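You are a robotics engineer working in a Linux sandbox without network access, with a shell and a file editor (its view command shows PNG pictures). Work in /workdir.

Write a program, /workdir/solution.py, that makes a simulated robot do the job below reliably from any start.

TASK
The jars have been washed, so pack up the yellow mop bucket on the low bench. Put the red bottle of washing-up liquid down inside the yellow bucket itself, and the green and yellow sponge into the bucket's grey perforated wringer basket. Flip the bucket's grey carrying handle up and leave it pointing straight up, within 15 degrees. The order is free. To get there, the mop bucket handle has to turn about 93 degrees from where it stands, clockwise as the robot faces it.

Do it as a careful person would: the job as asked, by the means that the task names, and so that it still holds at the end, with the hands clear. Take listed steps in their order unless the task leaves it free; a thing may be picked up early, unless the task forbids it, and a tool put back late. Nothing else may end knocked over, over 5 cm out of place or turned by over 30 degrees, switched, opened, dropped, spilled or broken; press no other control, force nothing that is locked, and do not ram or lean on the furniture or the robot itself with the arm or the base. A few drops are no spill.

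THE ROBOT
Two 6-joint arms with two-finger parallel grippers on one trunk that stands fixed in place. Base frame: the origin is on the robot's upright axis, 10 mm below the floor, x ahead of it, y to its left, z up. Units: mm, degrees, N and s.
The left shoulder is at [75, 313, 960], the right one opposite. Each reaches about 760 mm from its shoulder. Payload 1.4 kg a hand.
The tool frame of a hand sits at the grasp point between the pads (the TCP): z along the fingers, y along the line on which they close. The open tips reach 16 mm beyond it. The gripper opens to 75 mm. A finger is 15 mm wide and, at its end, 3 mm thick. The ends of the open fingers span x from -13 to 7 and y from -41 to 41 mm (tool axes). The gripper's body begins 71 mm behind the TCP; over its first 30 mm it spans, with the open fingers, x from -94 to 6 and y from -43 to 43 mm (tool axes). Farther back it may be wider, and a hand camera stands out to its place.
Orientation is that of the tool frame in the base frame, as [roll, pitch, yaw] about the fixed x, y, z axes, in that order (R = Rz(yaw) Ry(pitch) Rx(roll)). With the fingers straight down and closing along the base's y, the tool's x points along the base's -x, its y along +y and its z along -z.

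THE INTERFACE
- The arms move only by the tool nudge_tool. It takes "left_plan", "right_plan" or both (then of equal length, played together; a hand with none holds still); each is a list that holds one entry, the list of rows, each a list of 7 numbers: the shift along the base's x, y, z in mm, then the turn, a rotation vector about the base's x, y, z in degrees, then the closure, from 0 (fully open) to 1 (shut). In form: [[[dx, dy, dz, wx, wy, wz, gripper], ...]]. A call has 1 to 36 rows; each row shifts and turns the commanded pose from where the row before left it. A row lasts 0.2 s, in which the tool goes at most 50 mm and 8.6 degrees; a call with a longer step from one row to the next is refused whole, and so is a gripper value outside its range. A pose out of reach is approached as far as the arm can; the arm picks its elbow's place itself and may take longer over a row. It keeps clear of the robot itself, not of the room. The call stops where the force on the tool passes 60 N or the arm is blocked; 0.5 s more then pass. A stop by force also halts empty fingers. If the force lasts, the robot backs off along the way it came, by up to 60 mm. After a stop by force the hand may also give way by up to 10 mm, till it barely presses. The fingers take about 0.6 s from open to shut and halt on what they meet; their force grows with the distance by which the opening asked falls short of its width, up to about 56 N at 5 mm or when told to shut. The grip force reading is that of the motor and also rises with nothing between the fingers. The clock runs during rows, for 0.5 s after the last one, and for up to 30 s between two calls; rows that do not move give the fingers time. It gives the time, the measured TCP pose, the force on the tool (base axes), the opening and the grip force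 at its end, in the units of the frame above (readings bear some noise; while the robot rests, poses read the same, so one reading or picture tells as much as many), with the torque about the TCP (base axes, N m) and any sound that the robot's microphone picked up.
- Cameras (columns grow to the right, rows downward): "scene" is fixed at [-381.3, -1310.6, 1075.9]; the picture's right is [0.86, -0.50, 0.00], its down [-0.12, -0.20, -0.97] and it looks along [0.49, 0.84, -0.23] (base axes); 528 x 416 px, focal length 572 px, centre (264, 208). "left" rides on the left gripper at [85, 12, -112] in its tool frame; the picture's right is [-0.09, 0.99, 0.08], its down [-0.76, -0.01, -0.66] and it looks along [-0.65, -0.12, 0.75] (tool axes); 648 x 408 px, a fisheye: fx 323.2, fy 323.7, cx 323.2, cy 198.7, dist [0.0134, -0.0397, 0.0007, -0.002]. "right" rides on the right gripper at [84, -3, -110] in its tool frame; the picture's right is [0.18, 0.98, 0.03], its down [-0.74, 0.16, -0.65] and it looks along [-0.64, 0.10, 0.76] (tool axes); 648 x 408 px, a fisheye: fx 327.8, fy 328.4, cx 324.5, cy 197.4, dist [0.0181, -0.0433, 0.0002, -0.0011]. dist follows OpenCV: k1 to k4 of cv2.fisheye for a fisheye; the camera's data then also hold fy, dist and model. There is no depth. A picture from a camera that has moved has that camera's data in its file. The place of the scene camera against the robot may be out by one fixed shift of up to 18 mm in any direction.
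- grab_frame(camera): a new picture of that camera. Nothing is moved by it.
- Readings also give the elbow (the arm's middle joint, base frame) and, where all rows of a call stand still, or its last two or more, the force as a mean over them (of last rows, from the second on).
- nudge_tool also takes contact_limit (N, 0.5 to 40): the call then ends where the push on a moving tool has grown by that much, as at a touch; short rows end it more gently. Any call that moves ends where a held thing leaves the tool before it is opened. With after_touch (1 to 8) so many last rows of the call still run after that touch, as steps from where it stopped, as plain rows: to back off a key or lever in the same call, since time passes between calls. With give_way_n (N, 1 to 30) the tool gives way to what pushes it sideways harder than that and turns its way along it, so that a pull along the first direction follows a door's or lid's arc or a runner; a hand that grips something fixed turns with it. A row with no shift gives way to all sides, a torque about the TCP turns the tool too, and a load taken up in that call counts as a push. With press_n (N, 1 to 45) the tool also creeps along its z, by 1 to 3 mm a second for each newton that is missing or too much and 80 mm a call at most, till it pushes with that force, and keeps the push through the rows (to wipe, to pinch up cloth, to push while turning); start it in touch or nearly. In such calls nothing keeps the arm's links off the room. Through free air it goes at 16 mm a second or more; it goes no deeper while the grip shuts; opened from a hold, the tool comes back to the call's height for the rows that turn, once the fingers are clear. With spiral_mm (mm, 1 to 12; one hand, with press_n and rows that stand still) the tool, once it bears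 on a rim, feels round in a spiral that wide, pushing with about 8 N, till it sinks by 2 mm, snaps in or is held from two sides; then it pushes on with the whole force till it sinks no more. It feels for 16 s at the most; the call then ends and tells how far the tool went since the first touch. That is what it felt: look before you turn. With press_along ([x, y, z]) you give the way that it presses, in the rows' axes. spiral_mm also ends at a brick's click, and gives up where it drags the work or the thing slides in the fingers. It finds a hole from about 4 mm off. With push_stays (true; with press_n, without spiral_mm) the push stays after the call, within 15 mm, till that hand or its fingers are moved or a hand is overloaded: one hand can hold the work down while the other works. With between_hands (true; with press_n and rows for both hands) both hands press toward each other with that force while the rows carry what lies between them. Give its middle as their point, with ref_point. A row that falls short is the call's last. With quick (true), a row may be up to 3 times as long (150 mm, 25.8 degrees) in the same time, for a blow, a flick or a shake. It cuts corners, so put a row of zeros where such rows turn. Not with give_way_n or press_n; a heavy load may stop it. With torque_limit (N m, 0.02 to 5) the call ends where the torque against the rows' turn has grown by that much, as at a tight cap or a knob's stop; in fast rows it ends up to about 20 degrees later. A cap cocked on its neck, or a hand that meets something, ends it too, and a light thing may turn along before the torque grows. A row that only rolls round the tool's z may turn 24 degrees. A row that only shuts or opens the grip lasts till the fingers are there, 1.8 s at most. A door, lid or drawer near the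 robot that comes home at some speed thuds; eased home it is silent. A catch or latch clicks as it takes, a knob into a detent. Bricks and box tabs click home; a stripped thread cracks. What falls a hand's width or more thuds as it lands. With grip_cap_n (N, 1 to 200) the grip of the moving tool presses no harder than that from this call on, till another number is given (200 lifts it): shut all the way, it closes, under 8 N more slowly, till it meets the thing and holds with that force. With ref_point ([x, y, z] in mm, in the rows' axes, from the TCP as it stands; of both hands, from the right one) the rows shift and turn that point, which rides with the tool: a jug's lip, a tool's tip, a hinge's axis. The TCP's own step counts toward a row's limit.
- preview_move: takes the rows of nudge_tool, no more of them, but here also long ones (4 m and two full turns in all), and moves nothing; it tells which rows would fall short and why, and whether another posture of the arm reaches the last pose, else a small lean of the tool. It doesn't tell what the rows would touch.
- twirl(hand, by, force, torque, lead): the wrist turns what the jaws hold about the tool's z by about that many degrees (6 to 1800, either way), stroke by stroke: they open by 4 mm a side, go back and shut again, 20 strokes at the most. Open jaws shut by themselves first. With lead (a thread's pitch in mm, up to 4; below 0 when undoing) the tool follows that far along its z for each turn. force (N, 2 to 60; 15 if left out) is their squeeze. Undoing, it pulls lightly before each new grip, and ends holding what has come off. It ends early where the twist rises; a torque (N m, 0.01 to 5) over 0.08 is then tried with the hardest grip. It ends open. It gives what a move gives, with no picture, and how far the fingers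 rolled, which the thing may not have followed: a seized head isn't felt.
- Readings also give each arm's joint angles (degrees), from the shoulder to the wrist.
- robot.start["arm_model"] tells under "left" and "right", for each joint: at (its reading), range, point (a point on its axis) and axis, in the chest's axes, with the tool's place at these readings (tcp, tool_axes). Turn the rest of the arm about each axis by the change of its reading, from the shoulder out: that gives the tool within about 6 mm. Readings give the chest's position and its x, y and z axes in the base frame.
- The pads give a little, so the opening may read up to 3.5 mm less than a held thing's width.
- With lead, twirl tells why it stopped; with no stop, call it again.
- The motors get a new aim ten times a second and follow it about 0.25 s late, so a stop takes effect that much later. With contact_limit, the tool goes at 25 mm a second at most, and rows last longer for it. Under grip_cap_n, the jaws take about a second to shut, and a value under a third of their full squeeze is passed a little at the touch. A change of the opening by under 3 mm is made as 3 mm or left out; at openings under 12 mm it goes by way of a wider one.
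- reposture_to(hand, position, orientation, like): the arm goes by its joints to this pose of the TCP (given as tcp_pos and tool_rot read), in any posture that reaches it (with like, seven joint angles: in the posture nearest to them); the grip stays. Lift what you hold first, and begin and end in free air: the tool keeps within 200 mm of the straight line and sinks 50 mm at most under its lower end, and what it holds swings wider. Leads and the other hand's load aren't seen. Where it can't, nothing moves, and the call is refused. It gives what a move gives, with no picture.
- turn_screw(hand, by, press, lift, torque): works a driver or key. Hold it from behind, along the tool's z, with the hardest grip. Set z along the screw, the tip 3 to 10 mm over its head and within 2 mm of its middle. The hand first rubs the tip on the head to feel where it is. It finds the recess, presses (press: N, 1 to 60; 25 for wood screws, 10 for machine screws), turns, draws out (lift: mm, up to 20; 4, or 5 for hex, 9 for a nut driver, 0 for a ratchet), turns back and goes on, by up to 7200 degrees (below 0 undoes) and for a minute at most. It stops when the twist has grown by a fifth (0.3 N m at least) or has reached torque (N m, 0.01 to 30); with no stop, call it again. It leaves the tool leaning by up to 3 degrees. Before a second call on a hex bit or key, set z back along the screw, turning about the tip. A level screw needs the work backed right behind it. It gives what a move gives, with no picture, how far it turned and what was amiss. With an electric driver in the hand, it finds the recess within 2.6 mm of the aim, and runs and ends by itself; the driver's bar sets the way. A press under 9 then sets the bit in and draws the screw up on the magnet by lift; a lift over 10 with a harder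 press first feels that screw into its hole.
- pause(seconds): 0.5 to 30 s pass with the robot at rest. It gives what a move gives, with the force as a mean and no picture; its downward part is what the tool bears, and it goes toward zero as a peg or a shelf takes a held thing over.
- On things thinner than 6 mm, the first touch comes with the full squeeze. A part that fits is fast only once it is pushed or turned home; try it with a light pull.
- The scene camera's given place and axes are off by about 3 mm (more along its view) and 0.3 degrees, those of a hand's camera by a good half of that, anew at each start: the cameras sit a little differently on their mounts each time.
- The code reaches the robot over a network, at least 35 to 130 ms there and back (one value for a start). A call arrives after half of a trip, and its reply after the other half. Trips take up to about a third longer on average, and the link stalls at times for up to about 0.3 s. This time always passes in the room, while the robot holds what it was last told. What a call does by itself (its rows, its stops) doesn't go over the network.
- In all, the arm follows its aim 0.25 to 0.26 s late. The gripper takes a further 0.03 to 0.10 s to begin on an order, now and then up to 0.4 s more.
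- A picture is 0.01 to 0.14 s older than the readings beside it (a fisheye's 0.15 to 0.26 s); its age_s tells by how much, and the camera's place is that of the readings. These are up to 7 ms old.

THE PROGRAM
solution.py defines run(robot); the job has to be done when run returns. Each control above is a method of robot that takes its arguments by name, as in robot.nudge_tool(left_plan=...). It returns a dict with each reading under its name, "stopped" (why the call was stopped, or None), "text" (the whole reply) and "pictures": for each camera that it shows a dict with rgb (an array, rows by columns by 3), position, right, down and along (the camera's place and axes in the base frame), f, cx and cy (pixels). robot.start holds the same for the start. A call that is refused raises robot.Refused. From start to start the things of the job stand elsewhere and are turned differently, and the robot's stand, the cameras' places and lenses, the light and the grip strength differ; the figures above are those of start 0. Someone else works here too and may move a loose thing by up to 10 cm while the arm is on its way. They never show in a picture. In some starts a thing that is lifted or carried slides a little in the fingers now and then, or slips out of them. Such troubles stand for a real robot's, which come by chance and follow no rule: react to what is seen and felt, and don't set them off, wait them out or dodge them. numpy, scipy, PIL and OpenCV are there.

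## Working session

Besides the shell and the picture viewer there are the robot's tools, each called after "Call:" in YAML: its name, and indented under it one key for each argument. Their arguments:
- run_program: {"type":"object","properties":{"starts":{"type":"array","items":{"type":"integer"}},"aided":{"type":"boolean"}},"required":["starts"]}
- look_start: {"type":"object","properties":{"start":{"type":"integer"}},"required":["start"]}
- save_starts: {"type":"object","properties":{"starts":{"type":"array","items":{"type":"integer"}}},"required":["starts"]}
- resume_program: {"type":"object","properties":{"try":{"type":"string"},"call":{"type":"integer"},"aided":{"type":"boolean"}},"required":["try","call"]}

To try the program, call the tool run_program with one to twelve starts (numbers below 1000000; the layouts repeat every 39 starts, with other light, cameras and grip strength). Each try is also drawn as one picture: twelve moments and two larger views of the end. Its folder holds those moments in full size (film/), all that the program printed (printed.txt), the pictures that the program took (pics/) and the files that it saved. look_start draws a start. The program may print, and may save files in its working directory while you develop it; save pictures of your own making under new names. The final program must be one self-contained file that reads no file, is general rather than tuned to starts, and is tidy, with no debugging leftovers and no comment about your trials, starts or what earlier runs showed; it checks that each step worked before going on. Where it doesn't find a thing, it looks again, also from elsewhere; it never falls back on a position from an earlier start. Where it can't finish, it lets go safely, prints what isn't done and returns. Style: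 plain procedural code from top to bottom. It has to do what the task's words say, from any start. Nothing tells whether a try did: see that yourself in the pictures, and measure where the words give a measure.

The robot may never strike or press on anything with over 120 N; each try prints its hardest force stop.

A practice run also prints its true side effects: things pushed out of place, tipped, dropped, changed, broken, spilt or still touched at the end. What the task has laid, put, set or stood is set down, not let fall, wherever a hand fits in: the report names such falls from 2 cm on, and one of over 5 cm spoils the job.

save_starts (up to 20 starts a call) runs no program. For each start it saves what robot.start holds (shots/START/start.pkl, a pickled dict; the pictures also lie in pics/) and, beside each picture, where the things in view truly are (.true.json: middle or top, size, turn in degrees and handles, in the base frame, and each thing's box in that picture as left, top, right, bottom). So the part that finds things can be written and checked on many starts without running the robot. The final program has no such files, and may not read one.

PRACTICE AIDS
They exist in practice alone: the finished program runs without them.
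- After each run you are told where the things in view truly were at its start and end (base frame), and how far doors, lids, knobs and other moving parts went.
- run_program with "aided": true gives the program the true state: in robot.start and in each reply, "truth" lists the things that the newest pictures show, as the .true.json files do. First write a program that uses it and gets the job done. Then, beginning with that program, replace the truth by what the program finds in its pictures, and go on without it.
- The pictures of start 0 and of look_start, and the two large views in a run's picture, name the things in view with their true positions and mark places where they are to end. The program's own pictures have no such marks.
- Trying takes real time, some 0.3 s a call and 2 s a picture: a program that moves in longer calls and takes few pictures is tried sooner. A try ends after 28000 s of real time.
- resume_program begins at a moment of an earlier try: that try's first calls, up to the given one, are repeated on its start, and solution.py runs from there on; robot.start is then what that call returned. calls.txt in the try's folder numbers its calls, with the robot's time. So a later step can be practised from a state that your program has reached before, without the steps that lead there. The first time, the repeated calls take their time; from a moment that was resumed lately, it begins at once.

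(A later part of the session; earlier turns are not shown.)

```bash
cd /workdir && cat src/g_move.py src/i_steps.py dev.py
```

```text
# ---------------------------------------------------------------- moving an arm
# A step that goes wrong raises RuntimeError; run() then frees the hand, looks again and has another go.

def grab(robot, w, camera):
    return make_view(w, camera, robot.grab_frame(camera=camera)['pictures'][camera])


def look(robot, w, camera):
    """A new picture. It also updates the filter, and finds the bucket again if that has been moved."""
    view = grab(robot, w, camera)
    if track_bucket(w, view) is False:
        print('LOST', camera, len(SPY.log) - 1, w['state'][:4], search_bucket(w, [view, grab(robot, w, 'scene')]), w['state'][:4])
    return view


def sag(w, hand, q):
    """The degrees by which the joints give for each newton that the held thing weighs."""
    heights = (arm_shape(hand, q[..., None, :] + 0.1 * np.eye(7, 6))[0] @ w['held'])[..., 2, 3] / 1000
    return np.degrees((heights[..., 6:] - heights[..., :6]) / np.radians(0.1) / STIFFNESS)


def send(robot, w, hand, aims, **options):
    """Plays commanded poses as rows."""
    arm = w[hand]
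    aims = np.array([arm['aim'], *aims])
    rows = np.c_[np.diff(aims[:, :3, 3], axis=0), turn_between(aims[:-1], aims[1:]), [arm['grip']] * (len(aims) - 1)]
    for i in range(0, len(rows), 36):
        w['read'].update(robot.nudge_tool(**{hand + '_plan': [rows[i:i + 36].tolist()]}, **options))
        if w['read']['stopped']:
            arm.update(aim=read_pose(w, hand), goal=joints_now(w, hand), lead=np.zeros(6), trim=np.zeros(6), weight=0.0)
            raise RuntimeError(w['read']['stopped'])
    arm['aim'] = aims[-1]


def follow(robot, w, hand, goals, speed, weight=None):
    """Takes the joints through these readings, easing in and out, with orders that allow for friction and load."""
    arm = w[hand]
    orders = [arm_joints(hand, arm['aim'])]
    fine = np.vstack([np.linspace(a, b, 13)[1:] for a, b in zip([arm['goal'], *goals], goals)])
    for q, load in zip(fine, np.linspace(arm['weight'], arm['weight'] if weight is None else weight, len(fine))):
        step = q - arm['goal']
        arm.update(lead=np.clip(arm['lead'] + 2 * step, -FRICTION, FRICTION), goal=q, weight=load,
                   trim=arm['trim'] * np.exp(-abs(step).max() / 4))
        orders.append(q + arm['lead'] + arm['trim'] - (load * sag(w, hand, q) if load else 0))
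    orders = np.clip(orders, JOINT_MIN - [0, 0, 4, 0, 0, 0], JOINT_MAX)
    poses = arm_shape(hand, orders)[0]
    steps = np.maximum(np.linalg.norm(np.diff(poses[:, :3, 3], axis=0), axis=1),
                       5 * np.linalg.norm(turn_between(poses[:-1], poses[1:]), axis=1))
    way = np.r_[0, np.cumsum(steps + 1e-6)]
    eased = way[-1] * (1 - cos(np.linspace(0, 180, int(8 * way[-1] / speed) + 3)[1:])) / 2
    send(robot, w, hand, arm_shape(hand, np.column_stack([np.interp(eased, way, joint) for joint in orders.T]))[0])


def reachable(w, hand, T):
    """The joint readings for a pose, or as near to it as the arm reaches."""
    return np.clip(joints_for(w, hand, T)[0], JOINT_MIN - [0, 0, 3, 0, 0, 0], JOINT_MAX)


def slide(robot, w, hand, T, speed=90, weight=None):
    """Moves the tool straight to a pose."""
    start, s = true_pose(w['state'], hand, w[hand]['goal']), np.linspace(0, 1, 9)[1:, None]
    line = pose((turn(s * turn_between(start, T)) @ start)[:, :3, :3], start[:3, 3] + s * (T - start)[:3, 3])
    follow(robot, w, hand, reachable(w, hand, line), speed, weight)


def lag(w, hand):
    """How far the tool is from where it was sent."""
    return (read_pose(w, hand) - arm_shape(hand, w[hand]['goal'])[0])[:3, 3]


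def settle(robot, w, hand):
    """In free air, trims the orders till the tool is where it was sent."""
    arm = w[hand]
    for _ in range(3):
        if np.linalg.norm(lag(w, hand)) < 2.5:
            break
        arm['trim'] = np.clip(arm['trim'] + arm['goal'] - joints_now(w, hand), -2.5, 2.5)
        follow(robot, w, hand, [arm['goal']], 60)


def set_grip(robot, w, hand, width, force=200):
    w[hand]['grip'] = 1 - width / OPEN
    send(robot, w, hand, [w[hand]['aim']], grip_cap_n=force)


def travel(robot, w, hand, goal, carried=None):
    """Takes the joints to a goal through free air, by a detour if something is in the way."""
    start, width = w[hand]['goal'], w['read'][hand + '_width']

    def least_gap(q):
        T = true_pose(w['state'], hand, q)
        least = room(w, hand, T, width, skip=carried)[1].min(-1)
        if carried:
            points, radii = thing_balls(carried)
            least = np.minimum(least, (gaps(w, carry(T @ w['held'], points), skip=carried) - radii).min(-1))
        return least, T[..., :3, 3]

    end_gaps, ends = least_gap(np.array([start, goal]))

    def cost(via):
        q = np.concatenate([np.linspace(a, b, 9)[1:] for a, b in ((start, via[:, :6]), (via[:, :6], via[:, 6:]), (via[:, 6:], goal))])
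        least, tips = least_gap(q)
        wanted = (end_gaps[:, None, None] - 3 + 0.25 * np.linalg.norm(tips[:, :, None] - ends, axis=-1)).min(-1)
        strides = np.diff(q, axis=0, prepend=np.broadcast_to(start, q[:1].shape)) * [1, 1, 0.8, 0.5, 0.4, 0.25]
        return lack(least, np.minimum(wanted, 45)).sum((0, 1)), np.sqrt((strides ** 2).sum((0, 2)))

    via = np.linspace(start, goal, 4)[1:3]
    if cost(via.reshape(1, 12))[0][0] > 0:
        low, high = (np.clip(via + side * np.array([25, 55, 45, 45, 25, 30]), JOINT_MIN + 5, JOINT_MAX - 5).ravel() for side in (-1, 1))
        via = optimise(lambda p: sum(cost(p)), low, high, 40, 48)[0].reshape(2, 6)
        print('VIA', cost(via.reshape(1, 12)))
    follow(robot, w, hand, [*via, goal], 200)


# ---------------------------------------------------------------- the steps of the job

def inspect(robot, w, hand, target, distance):
    """Parks the other arm and looks down on a point with this one."""
    other = next(name for name in SIDE if name != hand)
    if not np.allclose(w[other]['goal'], PARK[other]):
        travel(robot, w, other, PARK[other])
    travel(robot, w, hand, reachable(w, hand, plan_view(w, hand, target, distance)))
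    return look(robot, w, hand)


def find_bucket(robot, w, views):
    """Finds the bucket in the views, or else in new ones from high up on either side."""
    for azimuth in (-35, 0, -60, 30):
        if search_bucket(w, views):
            return True
        for hand, side in SIDE.items():
            follow(robot, w, hand, [np.array([azimuth * side, 0, 85, 75, 90, 0])], 150)
        views[:] = [grab(robot, w, camera) for camera in ('scene', *SIDE)]
    return search_bucket(w, views)


def beside_bucket(w, left, ahead=0):
    away = unit(w['state'][:3] * [1, 1, 0])
    return w['state'][:3] + left * np.cross(UP, away) + ahead * away


def find_thing(robot, w, name):
    """Looks for a thing on the bench, where it last was and then all round the bucket. Gives the hand to take it."""
    side = 1 if name == 'bottle' else -1
    for left, ahead in ((None, None), (280, 0), (0, -200), (-280, 0), (200, 220), (-200, 220), (420, -150)):
        if left is not None:
            spot = beside_bucket(w, side * left, ahead)
            seen = spot_thing(w, inspect(robot, w, nearest_hand(spot), spot, 660), name)
            seen = spot_thing(w, look(robot, w, 'scene'), name) if seen is None else seen
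        else:
            seen = w[name]
        for _ in range(3):
            if seen is None:
                break
            w[name], spot = seen, seen[:3, 3] + (name == 'bottle') * 60 * seen[:3, 2]
            hand = nearest_hand(spot)
            seen = spot_thing(w, inspect(robot, w, hand, spot, 290), name)
            DBG(w, hand, 'found', name, seen)
            if seen is not None and np.linalg.norm((seen - w[name])[:3, 3]) < 40:
                w[name] = seen
                return hand
    raise RuntimeError(f'the {name} is not to be seen on the bench')


def push(robot, w, hand, spot, stroke):
    """Sets the shut fingertips down at a spot, moves them by a stroke, and lifts them away."""
    T, cost = plan_push(w, hand, spot, stroke)
    DBG(w, hand, f'push {spot} {stroke} cost {cost:.0f}')
    if cost > 40:
        raise RuntimeError('there is no room for a push')
    back = shift(-15 * unit(stroke))
    set_grip(robot, w, hand, 0)
    travel(robot, w, hand, reachable(w, hand, shift(110 * UP) @ back @ T))
    before = w['state'][:3].copy()
    look(robot, w, hand)
    if np.linalg.norm(w['state'][:3] - before) > 12:
        raise RuntimeError('the bucket has been moved')
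    for goal, speed in ((shift(25 * UP) @ back, 90), (pose(), 60), (shift(stroke), 35), (shift(stroke + 25 * UP) @ back, 40)):
        slide(robot, w, hand, goal @ T, speed)
        DBG(w, hand, 'push')
    slide(robot, w, hand, shift(90 * UP) @ tool_pose(w, hand))


def draw_sponge(robot, w, hand):
    """Wipes the sponge toward the arm by its near end, which also swings it in line."""
    spot = min(carry(sponge_top(w), vec([-30, -30, 30, 30], [-14, 14, -14, 14], -6)), key=lambda point: span(hand, point))
    push(robot, w, hand, spot, 65 * unit((ARM_BASE[hand] - spot) * [1, 1, 0]))


def draw_bucket_near(robot, w, hand, name, fault):
    """Draws the bucket lengthwise toward the arm, if that makes the room which the arm lacks. Tells if it did."""
    bucket, best = bucket_pose(w['state']), (fault - 1, 0)
    end = np.sign((ARM_BASE[hand] - bucket[:3, 3]) @ bucket[:3, 0])
    for distance in (35, 55, 75, 90):
        if best[0] > 1 and abs(w['drawn'] + end * distance) <= 95:
            nearer = dict(w, state=w['state'] + np.r_[end * distance * bucket[:3, 0], np.zeros(25)])
            best = min(best, (sum(plan_grasp(nearer, hand, name)[1:]), distance))
            print('   draw', distance, best)
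    if best[1]:
        spot = carry(bucket, vec([BASKET_X + 58 if end > 0 else -154], 0, 200))[0]
        start = w['state'][:3].copy()
        hand = nearest_hand(spot)
        inspect(robot, w, hand, spot, 350)
        push(robot, w, hand, spot, end * (best[1] + 24) * bucket[:3, 0])
        inspect(robot, w, hand, spot, 350)
        w['drawn'] += (w['state'][:3] - start) @ bucket[:3, 0]
        DBG(w, hand, f"drawn {w['drawn']:.0f}")
    return best[1] > 0


def push_bucket_back(robot, w):
    """Pushes the bucket, low on its wall so that it does not tip, back by as much as it was drawn near."""
    end = np.sign(w['drawn'])
    hand = nearest_hand(carry(bucket_pose(w['state']), vec([end * 190], 0, 0))[0])
    inspect(robot, w, hand, carry(bucket_pose(w['state']), vec([end * 120], 0, 200))[0], 380)
    bucket = bucket_pose(w['state'])
    spot = carry(bucket, vec([end * 190], 0, 120))[0]
    push(robot, w, hand, spot, -(w['drawn'] + end * 30) * bucket[:3, 0])
    inspect(robot, w, hand, bucket[:3, 3] + 200 * UP, 380)
    w['drawn'] += (w['state'][:3] - bucket[:3, 3]) @ bucket[:3, 0]
    DBG(w, hand, f"drawn {w['drawn']:.0f}")
    return abs(w['drawn']) < 20


def pick_up(robot, w, hand, name, grasp):
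    """Takes a last look from close by, grips the thing, lifts it and weighs it."""
    set_grip(robot, w, hand, OPEN)
    travel(robot, w, hand, reachable(w, hand, grasp @ shift([0, 0, -50])))
    view = look(robot, w, hand)
    seen = refit_thing(w, view, name, w[name], [25, 25, 25, 0, 0, 8 if name == 'bottle' else 25])
    DBG(w, hand, 'close', name, seen)
    if seen is None or np.linalg.norm((seen - w[name])[:3, 3]) > 18 or abs(turn_between(w[name], seen)[2]) > 10:
        raise RuntimeError(f'the {name} is no longer where it was')
    moved, line = (seen - w[name])[:3, 3], unit((grasp - camera_pose(w['state'], view))[:3, 3])
    across = shift(moved - 0.7 * (moved @ line) * line)
    print('    moved', moved, 'depth', moved @ line)
    grasp, w[name] = across @ grasp, across @ w[name]
    slide(robot, w, hand, grasp, 70)
    settle(robot, w, hand)
    if np.linalg.norm(lag(w, hand)) > 7:
        slide(robot, w, hand, grasp @ shift([0, 0, -50]))
        raise RuntimeError(f'the fingers did not get round the {name}')
    set_grip(robot, w, hand, 0 if name == 'bottle' else 16 + 22 * abs(w[name][2, 2]))
    w['held'], w['holding'] = inv(tool_pose(w, hand)) @ w[name], (hand, name)
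    DBG(w, hand, 'shut')
    see_held(robot, w, hand, name)
    slide(robot, w, hand, shift(40 * UP) @ grasp, 70, 9.0 * (name == 'bottle'))
    if name == 'bottle':
        give = sag(w, hand, w[hand]['goal']) / FRICTION
        extra = (joints_now(w, hand) - w[hand]['goal']) / FRICTION @ give / (give @ give)
        follow(robot, w, hand, [w[hand]['goal']], 60, np.clip(9.0 + extra, 0, 15))
    DBG(w, hand, f"lifted W {w[hand]['weight']:.1f}")


def see_held(robot, w, hand, name):
    view = look(robot, w, hand)
    seen = refit_thing(w, view, name, tool_pose(w, hand) @ w['held'], [15, 15, 20, 15, 15, 15] if name == 'bottle' else [25, 15, 25, 35, 45, 25])
    DBG(w, hand, 'held', name, seen, tool_pose(w, hand) @ w['held'])
    return False


def set_down(robot, w, hand, name, T):
    """Lowers the held thing onto what is under T, lets that take its weight, and opens the fingers."""
    slide(robot, w, hand, shift(-4 * UP) @ T, 35)
    DBG(w, hand, 'down')
    for _ in range(1 + (name == 'bottle')):
        w[hand]['trim'] = np.zeros(6)
        follow(robot, w, hand, [joints_now(w, hand)], 60, 0.0)
    DBG(w, hand, 'unloaded')
    see_held(robot, w, hand, name)
    w['holding'], w[name] = None, tool_pose(w, hand) @ w['held']
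    set_grip(robot, w, hand, RELEASE[name])
    DBG(w, hand, 'open')


def put_in(robot, w, hand, name):
    """Carries the held thing over the bucket and lowers it in stages, backing out if anything has changed."""
    for _ in range(4):
        see_held(robot, w, hand, name)
        way, fault = plan_place(w, hand, name)
        print('  place fault', fault, w.get('dbg'))
        if fault > 16:
            break
        travel(robot, w, hand, reachable(w, hand, bucket_pose(w['state']) @ way[-1]), name)
        for stage in (5, 3, 1):
            before = w['state'][:3].copy()
            if see_held(robot, w, hand, name) or np.linalg.norm(w['state'][:3] - before) > 15:
                break
            settle(robot, w, hand)
            slide(robot, w, hand, bucket_pose(w['state']) @ way[stage])
            if np.linalg.norm(lag(w, hand)) > 22:
                break
        else:
            settle(robot, w, hand)
            set_down(robot, w, hand, name, bucket_pose(w['state']) @ way[0])
            look(robot, w, hand)
            follow(robot, w, hand, reachable(w, hand, bucket_pose(w['state']) @ way[1:6]), 70)
            return
        rise(robot, w, hand)
    raise RuntimeError(f'the {name} does not go in')


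def rise(robot, w, hand):
    """Lifts a hand that is over the bucket straight out of it, with what it holds."""
    T = tool_pose(w, hand)
    x, y, z = (inv(bucket_pose(w['state'])) @ T)[:3, 3]
    clear = {None: 335, 'sponge': 385, 'bottle': 525}[w['holding'] and w['holding'][1]]
    if ellipse_gap(x, y, *RIM[:2]) < 0 and z < clear:
        slide(robot, w, hand, shift((clear - z) * UP) @ T, 70)


def is_packed(robot, w, hand, name):
    """Tells if the thing shows inside the basket (the sponge) or inside the bucket itself (the bottle)."""
    spot = np.array([BASKET_X, 0, 185] if name == 'sponge' else [-105, 0, 160])
    for distance in (330, 430):
        view = inspect(robot, w, hand, carry(bucket_pose(w['state']), spot[None])[0], distance)
        in_camera, around = inv(camera_pose(w['state'], view)) @ bucket_pose(w['state']), np.arange(0, 360, 10)
        basket, bucket = (outline(view, [carry(in_camera, rim)]) for rim in (ring(BASKET_RIM, around, BASKET_X), ring(WALL_TOP, around)))
        opening = basket if name == 'sponge' else bucket * (1 - basket)
        area = max([sample(opening, patch, 0).sum() for patch in patches(view, name)], default=0) * (distance / view['f']) ** 2
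        print('  packed?', name, area)
        if area > 500:
            return True
    return False


def pack(robot, w, name):
    """One go at getting a thing to its place, or at bringing it or the bucket within reach."""
    if w['handled'].get(name) and is_packed(robot, w, w['handled'].pop(name), name):
        return True
    hand = find_thing(robot, w, name)
    grasp, pick_fault, place_fault = plan_grasp(w, hand, name)
    print('  plan', name, hand, pick_fault, place_fault, w['p'], w.get('dbg'))
    if name == 'sponge' and pick_fault > 1 and span(hand, w[name][:3, 3]) > 460:
        draw_sponge(robot, w, hand)
    elif pick_fault > 10:
        raise RuntimeError(f'the {name} is out of reach')
    elif place_fault < 2 or not draw_bucket_near(robot, w, hand, name, pick_fault + place_fault):
        pick_up(robot, w, hand, name, grasp)
        w['handled'][name] = hand
        put_in(robot, w, hand, name)
    return False


def raise_handle(robot, w):
    """One stroke that swings the handle upright. Tells if it then stands so."""
    (cost, p), hand = min(((plan_handle(w, hand), hand) for hand in SIDE), key=lambda entry: entry[0][0])
    print('  handle', hand, cost, p)

    def touching(angles, off):
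        T, _, out = handle_stroke(w, hand, p[None], np.array(angles, float))
        return shift(off * out[:, 0]) @ T[:, 0]

    face = np.sign(w['handle'])
    start = np.clip(w['handle'] + 10 * face, -HANDLE_DOWN, HANDLE_DOWN)
    inspect(robot, w, hand, w['state'][:3] + 250 * UP, 400)
    set_grip(robot, w, hand, 0)
    travel(robot, w, hand, reachable(w, hand, shift(40 * UP) @ touching([start], 35)[0]))
    before = w['state'][:3].copy()
    look(robot, w, hand)
    if np.linalg.norm(w['state'][:3] - before) > 15:
        raise RuntimeError('the bucket has been moved')
    slide(robot, w, hand, touching([start], 25)[0])
    settle(robot, w, hand)
    follow(robot, w, hand, reachable(w, hand, touching(np.linspace(start, 0, 16), -8)), 35)
    DBG(w, hand, 'stroke')
    follow(robot, w, hand, reachable(w, hand, np.r_[touching([10 * face], -8), touching([15 * face], 45)]), 60)
    w['handle'] = 0.0
    views = [inspect(robot, w, hand, w['state'][:3] + 330 * UP, 420), look(robot, w, 'scene')]
    w['handle'], clarity = spot_handle(w, views)
    DBG(w, hand, f"handle {w['handle']} clarity {clarity:.0f} each {[np.round(spot_handle(w, [v])) for v in views]}")
    return abs(w['handle']) <= 7


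def free_hands(robot, w):
    """After a mishap: lifts the hands out of the bucket, and puts what is still held back where it came from."""
    if w['holding'] and (w['read'][w['holding'][0] + '_grasp_force'] < 1.5 or w['read'][w['holding'][0] + '_width'] < 5 or 'left the tool' in str(w['read']['stopped'])):
        w['holding'] = None
    for hand in SIDE:
        rise(robot, w, hand)
    if w['holding']:
        hand, name = w['holding']
        T = w[name] @ inv(w['held'])
        travel(robot, w, hand, reachable(w, hand, shift(40 * UP) @ T), name)
        set_down(robot, w, hand, name, T)
        slide(robot, w, hand, T @ shift([0, 0, -60]))
    return True


def attempt(robot, w, step, times, *arguments):
    """Repeats a step till it tells that it is done."""
    for _ in range(times):
        try:
            if free_hands(robot, w) and step(robot, w, *arguments):
                return True
        except (RuntimeError, robot.Refused) as mishap:
            print(f'Trying again: {mishap}')
    return False


def run(robot):
    w = {'read': dict(robot.start), 'mount': {}, 'state': np.r_[500, 0, 385, np.zeros(25)], 'cov': first_covariance(),
         'handle': HANDLE_DOWN, 'jar': None, 'bottle': None, 'sponge': None, 'held': pose(), 'holding': None,
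         'handled': {}, 'drawn': 0.0}
    for hand in SIDE:
        w[hand] = {'aim': read_pose(w, hand), 'goal': joints_now(w, hand), 'lead': np.zeros(6), 'trim': np.zeros(6),
                   'weight': 0.0, 'grip': 0.0}
    views = [make_view(w, camera, picture) for camera, picture in robot.start['pictures'].items()]
    if not find_bucket(robot, w, views):
        print('Nothing is done: the mop bucket is not to be seen.')
        return
    for hand, name in (('left', 'bottle'), ('right', 'sponge')):
        views.append(inspect(robot, w, hand, beside_bucket(w, 280 * SIDE[hand]), 680))
        w[name] = spot_thing(w, views[-1], name)
        DBG(w, hand, 'lookout', name, w[name])
    w['jar'] = spot_jar(w, views)
    print('jar', w['jar'], SPY.truth.get('jar lid', {}).get('centre'))
    basket_is_far = bucket_pose(w['state'])[:2, 0] @ unit(w['state'][:2]) > 0.2
    done = {}
    for name in ('sponge', 'bottle') if basket_is_far else ('bottle', 'sponge'):
        done[name] = attempt(robot, w, pack, 9, name)
        if abs(w['drawn']) > 20:
            done['bucket back'] = attempt(robot, w, push_bucket_back, 3)
    done['handle'] = attempt(robot, w, raise_handle, 5)
    attempt(robot, w, free_hands, 2)
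    for hand in SIDE:
        travel(robot, w, hand, PARK[hand])
    print(done)


# ================= DEV wrapper
import pickle as _pk, traceback as _tb, time as _time
class _Spy:
    def __init__(s, robot):
        s.r=robot; s.start=robot.start; s.Refused=robot.Refused; s.log=[]; s.calls=[]; s.last=dict(robot.start); s.truth={}
        s.note(robot.start)
        for c,p in robot.start['pictures'].items(): s.pic(c,p)
    def note(s,r):
        for t in r.get('truth') or []: s.truth.setdefault(t['name'],{}).update(t)
    def pic(s,c,p):
        import copy
        s.log.append(dict(tag=f"c{len(s.calls)}",cam=c,pic=p,truth=copy.deepcopy(s.truth),read={k:v for k,v in s.last.items() if k not in('pictures','truth','text')}))
    def __getattr__(s,name):
        def call(**kw):
            r=getattr(s.r,name)(**kw); s.last.update(r); s.note(r)
            s.calls.append((name,kw,{k:v for k,v in r.items() if k!='pictures'}))
            if name=='grab_frame': s.pic(kw['camera'],r['pictures'][kw['camera']])
            return r
        return call
def _truepose(n):
    t=SPY.truth.get({'bottle':'washing-up liquid'}.get(n,n))
    return t and (np.array(t['centre']), t.get('yaw'), t.get('tilt'))
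def DBG(w,h,tag,n=None,*poses):
    r=w['read'];o=f"[{len(SPY.log)-1} c{len(SPY.calls)} t{r['t']:.0f}] {h[0]} {tag} lag {lag(w,h)} w {r[h+'_width']} {r[h+'_grasp_force']}"
    t=_truepose(n) if n else None
    for P in poses:
        o+=' | None' if P is None else f" | {P[:3,3]-(t[0] if t else 0)} yaw {atan2(P[1,0],P[0,0]):.0f} tilt {np.degrees(np.arccos(min(1,P[2,2]))):.0f}"
    if n: o+=f" m {w.get('share',0):.2f} true {t and t[1:]}"
    hd=SPY.truth.get('mop bucket handle')
    o+=f" B {w['state'][:3]-hd['pivot']+246*UP} {hd['pivot'][:2]} {hd['now']}" if hd else f" B {w['state'][:4]}"
    print(o)
_run=run
def run(robot):
    global SPY
    np.set_printoptions(precision=1,suppress=True,linewidth=200)
    SPY=_Spy(robot)
    import io,contextlib
    buf=io.StringIO()
    with contextlib.redirect_stdout(buf):
        try: _run(SPY)
        except Exception: print('CRASH',_tb.format_exc()[-900:].replace('\n','\nCRASH '))
    open('full.txt','w').write(buf.getvalue())
    for l in buf.getvalue().splitlines():
        if l.startswith(('Trying','LOST','CRASH','{','Not','Done')) or 'drawn' in l or 'clarity' in l: print(l[:150])
    print('calls',len(SPY.calls),'t',SPY.last['t'],'cpu',round(_time.process_time()))
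    _pk.dump(SPY.log,open('log.pkl','wb')); _pk.dump(SPY.calls,open('calls.pkl','wb'))
```

```bash
cd /workdir && cat src/c_bucket.py src/e_room.py
```

```text
# ---------------------------------------------------------------- seeing the bucket

def ring(size, angles, x=0.0):
    return vec(x + size[0] * cos(angles), size[1] * sin(angles), size[2])


def handle_frame(angle):
    """The handle's frame in the bucket's, at an angle from upright. The bow lies toward its -y."""
    return shift(HINGE_Z * UP) @ turn(vec(np.asarray(angle) - 90, 0, 0))


def bucket_tubes(angle):
    """Rim, foot, basket rim and handle, as (frame, centre line, half-width, half-height)."""
    return [(pose(), ring(RIM, np.linspace(0, 360, 121)), 3.6, 7.9),
            (pose(), ring(FOOT, np.linspace(0, 360, 61)), 4.0, 4.0),
            (pose(), ring(BASKET_RIM, np.linspace(0, 360, 73), BASKET_X), 4.0, 1.0),
            (handle_frame(angle), ring(HANDLE, np.linspace(180, 360, 61)), *HANDLE_BAR)]


def draw_bucket(view, in_camera, angle):
    """Which part shows in each pixel: 1 rim, 2 wall, 3 basket rim, 4 handle, 5 the rest of the basket."""
    around = np.linspace(0, 360, 49)
    wall = np.linspace(np.add(FOOT, [4, 4, -2]), WALL_TOP, 7)
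    basket = np.linspace(BASKET_FLOOR, np.add(BASKET_RIM, -3), 4)
    parts = [(2, [ring(size, around) for size in [(0, 0, 0), *wall]]),
             (5, [ring(size, around, BASKET_X) for size in [(0, 0, BASKET_FLOOR[2]), *basket]])]
    for direction in (-90, 0, 90):
        clip = vec([[108], [130], [130], [108]], [-25, 25], [[290], [290], [262], [262]])
        parts.append((5, carry(shift([BASKET_X, 0, 0]) @ turn(direction * UP), clip)))
    for label, (frame, line, width, height) in enumerate(bucket_tubes(angle), 1):
        side = np.cross(unit(np.gradient(line, axis=0)), UP)
        parts.append((label, [carry(frame, line + width * cos(a) * side + 1.1 * height * sin(a) * UP)[::2]
                              for a in range(0, 361, 60)]))
    quads, labels = [], []
    for label, grid in parts:
        grid = np.array(grid)
        quads.extend(np.stack([grid[:-1, :-1], grid[:-1, 1:], grid[1:, 1:], grid[1:, :-1]], 2).reshape(-1, 4, 3))
        labels.extend([label] * (len(quads) - len(labels)))
    quads = carry(in_camera, np.array(quads))
    corners = np.round(project(view, quads) * 16).astype(np.int32)
    image = np.zeros(view['free'].shape, np.uint8)
    for i in np.argsort(-np.linalg.norm(quads.mean(1), axis=1)):
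        cv2.fillConvexPoly(image, corners[i], labels[i], 8, 4)
    return image


def bucket_contours(eye, angle):
    """Points on the contours seen from `eye`, their outward normals and their parts' labels."""
    found = []
    for label, (frame, line, width, height) in enumerate(bucket_tubes(angle), 1):
        line, up = carry(frame, line), frame[:3, 2]
        along = unit(np.gradient(line, axis=0))
        side, normal = np.cross(along, up), unit(np.cross(along, line - eye))
        a, b = width * (normal * side).sum(1, keepdims=True), height * (normal * up).sum(1, keepdims=True)
        offset = (width * a * side + height * b * up) / np.hypot(a, b)
        found += [(line + s * offset, s * normal, np.full(len(line), label)) for s in (1, -1)]
    low, high = ring(np.add(FOOT, [4, 4, 0]), np.arange(361)), ring(WALL_TOP, np.arange(361))
    normal = unit(np.cross(np.gradient(low + high, axis=0), high - low))
    for i in np.nonzero(np.diff((normal * ((low + high) / 2 - eye)).sum(1) > 0))[0]:
        found.append((np.linspace(low[i], high[i], 18)[1:15], np.tile(normal[i], (14, 1)), np.full(14, 2)))
    return [np.concatenate(column) for column in zip(*found)]


def match_edges(view, in_camera, angle, reach):
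    """For the contour points with yellow on just one side: the nearest such edge within `reach` pixels."""
    points, normals, labels = bucket_contours(inv(in_camera)[:3, 3], angle)
    drawn = draw_bucket(view, in_camera, angle)
    pixels = project(view, carry(in_camera, points))
    across = unit(project(view, carry(in_camera, points + normals)) - pixels)
    inner, outer, beyond = (sample(drawn, pixels + d * across, 0) for d in (-1.2, 2.2, 4))
    is_yellow = np.array([False, True, True, False, False, False])
    keep = (inner == labels) & (is_yellow[outer] != is_yellow[labels]) & (is_yellow[beyond] == is_yellow[outer])
    keep &= sample(view['free'], pixels, 0) > 0
    points, pixels, across = points[keep], pixels[keep], across[keep] * np.where(is_yellow[labels[keep]], -1, 1)[:, None]
    steps, taps = np.arange(-reach - 1.5, reach + 1.6, 0.25), np.arange(-6, 7)
    kernel = taps * np.exp(-taps ** 2 / 18) / 8.1
    scan = pixels[:, None] + steps[:, None] * across[:, None]
    coarse, fine = (np.lib.stride_tricks.sliding_window_view(sample(view[key], scan), 13, axis=1) @ kernel
                    for key in ('yellow', 'chroma'))
    steps = steps[6:-6]
    best = (coarse * np.exp(-0.5 * (steps / reach) ** 2)).argmax(1)
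    strong = coarse[np.arange(len(best)), best] > 0.1
    best = np.where(abs(steps - steps[best, None]) <= 2.5, fine, -np.inf).argmax(1)
    return points[strong], (pixels + steps[best, None] * across)[strong], across[strong], len(points)


def fit_bucket(view, state, cov, angle, reaches):
    """One update of the filter. Gives the new state and covariance, and how well the picture bears them out."""
    used = np.r_[SLOT['bucket'], SLOT[view['camera']]]
    nudges = np.vstack([np.zeros(len(state)), 1e-3 * np.eye(len(state))[used]])
    prior, new = np.linalg.inv(cov), state.copy()
    for reach in reaches:
        points, edges, across, expected = match_edges(view, inv(camera_pose(new, view)) @ bucket_pose(new), angle, reach)
        scale = max(reach / 4, 0.7)
        for _ in range(4):
            in_camera = inv(camera_pose(new + nudges, view)) @ bucket_pose(new + nudges)
            miss = ((project(view, carry(in_camera, points)) - edges) * across).sum(-1)
            slope = np.zeros((len(state), len(points)))
            slope[used] = (miss[1:] - miss[0]) / 1e-3
            weight = 0.25 / (scale ** 2 + miss[0] ** 2)
            information = prior + (slope * weight) @ slope.T
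            new -= np.linalg.solve(information, slope @ (weight * miss[0]) + prior @ (new - state))
    hits = int((abs(miss[0]) < 1.2).sum())
    return {'state': new, 'cov': np.linalg.inv(information), 'hits': hits, 'share': hits / max(expected, 1),
            'expected': expected, 'surprise': (new - state) @ prior @ (new - state)}


def guess_buckets(view, state):
    """The few places and turns of the bucket that best explain the yellow in a picture."""
    grid = np.stack(np.meshgrid(np.arange(200, 800, 18), np.arange(-400, 620, 18), [state[2]],
                                np.arange(0, 360, 20)), -1).reshape(-1, 4).astype(float)
    inside = np.vstack([ring((170, 122, 262), np.linspace(95, 265, 9)), ring((125, 95, 262), [135, 180, 225]),
                        ring((135, 95, 30), np.arange(0, 360, 72))])
    basket = ring((75, 75, 290), np.arange(0, 360, 60), BASKET_X)
    around = ring((210, 160, 285), np.arange(0, 360, 30))
    in_camera, score = inv(camera_pose(state, view)) @ bucket_pose(grid), 0
    evidence = cv2.GaussianBlur((np.clip(3 * view['yellow'] - 1, 0, 1) - 0.4) * view['free'], (0, 0), 2)
    for points, weight in ((inside, 1.3), (basket, -0.6), (around, -0.7)):
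        score = score + weight * sample(evidence, project(view, carry(in_camera, points)), 0).mean(1)
    guesses = []
    for _ in range(3):
        guesses.append(grid[score.argmax()])
        apart = grid - guesses[-1]
        score[(np.hypot(apart[:, 0], apart[:, 1]) < 80) & (cos(apart[:, 3]) > 0.7)] = -np.inf
    return guesses


def search_bucket(w, views):
    """Finds the bucket anew, wherever it stands, as the guess that all the views bear out best."""
    best = (0, None)
    for first in views:
        for guess in guess_buckets(first, w['state']):
            fit = {'state': np.r_[guess, w['state'][4:]], 'cov': w['cov'].copy()}
            fit['cov'][:4, :4] += np.diag([60.0, 60, 0, 25]) ** 2
            merit = 0
            for view in sorted(views, key=lambda v: v is not first):
                better = fit_bucket(view, fit['state'], fit['cov'], w['handle'], (36, 26, 18, 12, 8, 5, 3))
                if better['hits'] >= 30 and better['share'] > 0.5:
                    fit, merit = better, merit + better['hits'] * better['share'] - better['surprise']
                elif view is first:
                    break
            best = max(best, (merit, fit), key=lambda entry: entry[0])
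    if best[0] < 50:
        return False
    w['state'], w['cov'] = best[1]['state'], best[1]['cov']
    return True


def track_bucket(w, view):
    """Updates the filter from a view. Gives True, False if the view contradicts it, None if it shows too little."""
    for doubt, reaches in (((0.7, 0.7, 0, 0.15), (14, 9, 5, 3, 3)), ((25, 25, 0, 8), (36, 26, 18, 12, 8, 5, 3))):
        drift = np.zeros(len(w['state']))
        drift[SLOT['bucket']], drift[SLOT[view['camera']]] = doubt, DRIFT[view['camera']]
        fit = fit_bucket(view, w['state'], w['cov'] + np.diag(drift ** 2), w['handle'], reaches)
        if fit['hits'] >= 25 and fit['share'] > 0.5 and fit['surprise'] < 30:
            w['state'], w['cov'] = fit['state'], fit['cov']
            return True
        if fit['expected'] < 45:
            return None
    return False


# ---------------------------------------------------------------- room to move

def box_gap(*beyond):
    """The signed distance to a box, from how far a point lies beyond it along each axis."""
    beyond = np.array(np.broadcast_arrays(*beyond))
    return np.sqrt((np.maximum(beyond, 0) ** 2).sum(0)) + np.minimum(beyond.max(0), 0)


def ellipse_gap(x, y, a, b):
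    k = np.hypot(x / a, y / b) + 1e-9
    return k * (k - 1) / (np.hypot(x / a ** 2, y / b ** 2) + 1e-11)


def bucket_gap(points):
    """The distance from points in the bucket's frame to the bucket with its basket."""
    x, y, z = np.moveaxis(points, -1, 0)
    wall = ellipse_gap(x, y, *WALL_TOP[:2]) + 0.075 * np.maximum(WALL_TOP[2] - z, 0)
    r = np.hypot(x - BASKET_X, y)
    up_basket = np.clip(0.31 * (r - 63) + 0.95 * (z - 156), 0, 139)
    return np.min([box_gap(abs(wall) - 2, z - 270), box_gap(abs(wall - 4) - 6, abs(z - 262) - 8),
                   np.hypot(r - 63 - 0.31 * up_basket, z - 156 - 0.95 * up_basket) - 2,
                   box_gap(r - 63, abs(z - 155) - 2), box_gap(abs(r - 108) - 4, abs(z - 287) - 4),
                   box_gap(abs(r - 118) - 13, np.minimum(abs(x - BASKET_X), abs(y) + 99 * (x < 0)) - 25, abs(z - 276) - 14),
                   box_gap(abs(abs(x) - 190) - 12, abs(y) - 16, abs(z - 250) - 20)], axis=0)


def handle_gap(points):
    """The distance from points in the handle's frame to the handle."""
    x, y, z = np.moveaxis(points, -1, 0)
    return box_gap(abs(ellipse_gap(x, y, *HANDLE[:2])) - HANDLE_BAR[0], y - 8, abs(z) - HANDLE_BAR[1])


def hand_balls(width):
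    """The gripper as balls (x, y, z, radius) in the tool's frame. The first 12 are its fingertips."""
    tip = [(4, 2, 13, 2), (-6, 2, 14, 2), (4, 3, 2, 3), (-13, 3, 1, 3), (3, 5, -10, 4), (-19, 4, -11, 4)]
    finger = [(1, 7, -24, 6), (-28, 5, -26, 5), (0, 10, -39, 8), (-42, 6, -42, 6), (-2, 12, -57, 10), (-25, 12, -58, 10),
              (-48, 11, -58, 10), (-68, 9, -58, 8), (-88, 6, -62, 6)]
    fingers = (np.array(tip + finger)[:, None] + [0, width / 2, 0, 0]) * [[1, 1, 1, 1], [1, -1, 1, 1]]
    body = [(x, y, -81, 12) for x in (-6, -27, -48, -69) for y in (-36, -12, 12, 36) if abs(y) > 12 or x in (-6, -69)]
    motor = [(-44, 0, z, 32) for z in (-112, -142, -172)]
    camera = [(x, 0, -128 + x / 12, 7) for x in (0, 20, 40, 60)] + [(88, 0, -118, 22)]
    return np.vstack([fingers.reshape(-1, 4), body, motor, camera])


def arm_balls(hand, q, width):
    """Centres, measured from the grasp point, and radii of balls that fill the gripper, the wrist and the forearm."""
    tool, (elbow, pitch, yaw, motor) = arm_shape(hand, q)
    balls = hand_balls(width)
    links = [motor, (yaw + pitch) / 2] + [pitch + s * (elbow - pitch) for s in (0, 0.15, 0.3, 0.5, 0.7)]
    centres = np.concatenate([carry(tool, balls[:, :3]), np.stack(links, -2)], -2)
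    return centres - tool[..., None, :3, 3], np.r_[balls[:, 3], [38] * len(links)]


def thing_balls(name):
    """Centres and radii of balls that fill a thing, about its middle."""
    if name == 'sponge':
        return vec(*np.meshgrid([-40, -14, 14, 40], [-25, 0, 25], [-10, 10])).reshape(-1, 3), np.full(24, 5)
    body = vec(*np.meshgrid([-14, 14], [0], [-92, -65, -38, -10, 18])).reshape(-1, 3)
    return np.vstack([body, vec(0, 0, [50, 75, 100])]), np.r_[[25] * 10, 25, 17, 15]


def gaps(w, points, angle=None, skip=None):
    """How far points are from the bucket, from its handle, from the bench, and from all else but the thing `skip`."""
    local = carry(inv(bucket_pose(w['state'])), points)
    x, y, z = np.moveaxis(points, -1, 0)
    others = [box_gap(x - 135, abs(y) - 430, abs(z - 840) - 45), np.hypot(x, y) - 75]
    if w['jar'] is not None:
        height = local[..., 2]
        others.append(box_gap(np.hypot(x - w['jar'][0], y - w['jar'][1]) - np.interp(height, *JAR), height - JAR[0][-1]))
    if w['bottle'] is not None and skip != 'bottle':
        x, y, z = np.moveaxis(carry(inv(w['bottle']), points), -1, 0)
        others.append(box_gap(np.hypot(x, y) - np.interp(z, [20, 80], [38, 15]), abs(z) - 113))
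    on_handle = carry(inv(handle_frame(w['handle'] if angle is None else angle)), local)
    return np.array([bucket_gap(local), handle_gap(on_handle), local[..., 2] - 3, np.min(others, axis=0)])


def room(w, hand, T, width, angle=None, skip=None):
    """For poses of the tool: the degrees that the joints have to spare, and the gaps of each ball of the arm."""
    q, spare = joints_for(w, hand, T)
    points, radii = arm_balls(hand, q + w['state'][SLOT[hand][:6]], width)
    return spare, gaps(w, points + T[..., None, :3, 3], angle, skip) - radii


def lack(value, wanted):
    return np.maximum(0, wanted - value)


def optimise(cost, low, high, rounds=60, size=120):
    """Differential evolution within bounds. `cost` takes all candidates at once."""
    random = np.random.default_rng(0)
    crowd = random.uniform(low, high, (8 * size, len(low)))
    costs = cost(crowd)
    crowd, costs = crowd[np.argsort(costs)[:size]], np.sort(costs)[:size]
    for _ in range(rounds):
        leaders = crowd[random.choice(np.argsort(costs)[:size // 6], size)]
        step = leaders - crowd + random.permutation(crowd) - random.permutation(crowd)
        trial = np.clip(crowd + random.uniform(0.3, 0.9, (size, 1)) * step * (random.random(crowd.shape) < 0.9), low, high)
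        trial_costs = cost(trial)
        better = trial_costs < costs
        crowd[better], costs[better] = trial[better], trial_costs[better]
    return crowd[costs.argmin()], costs.min()
```

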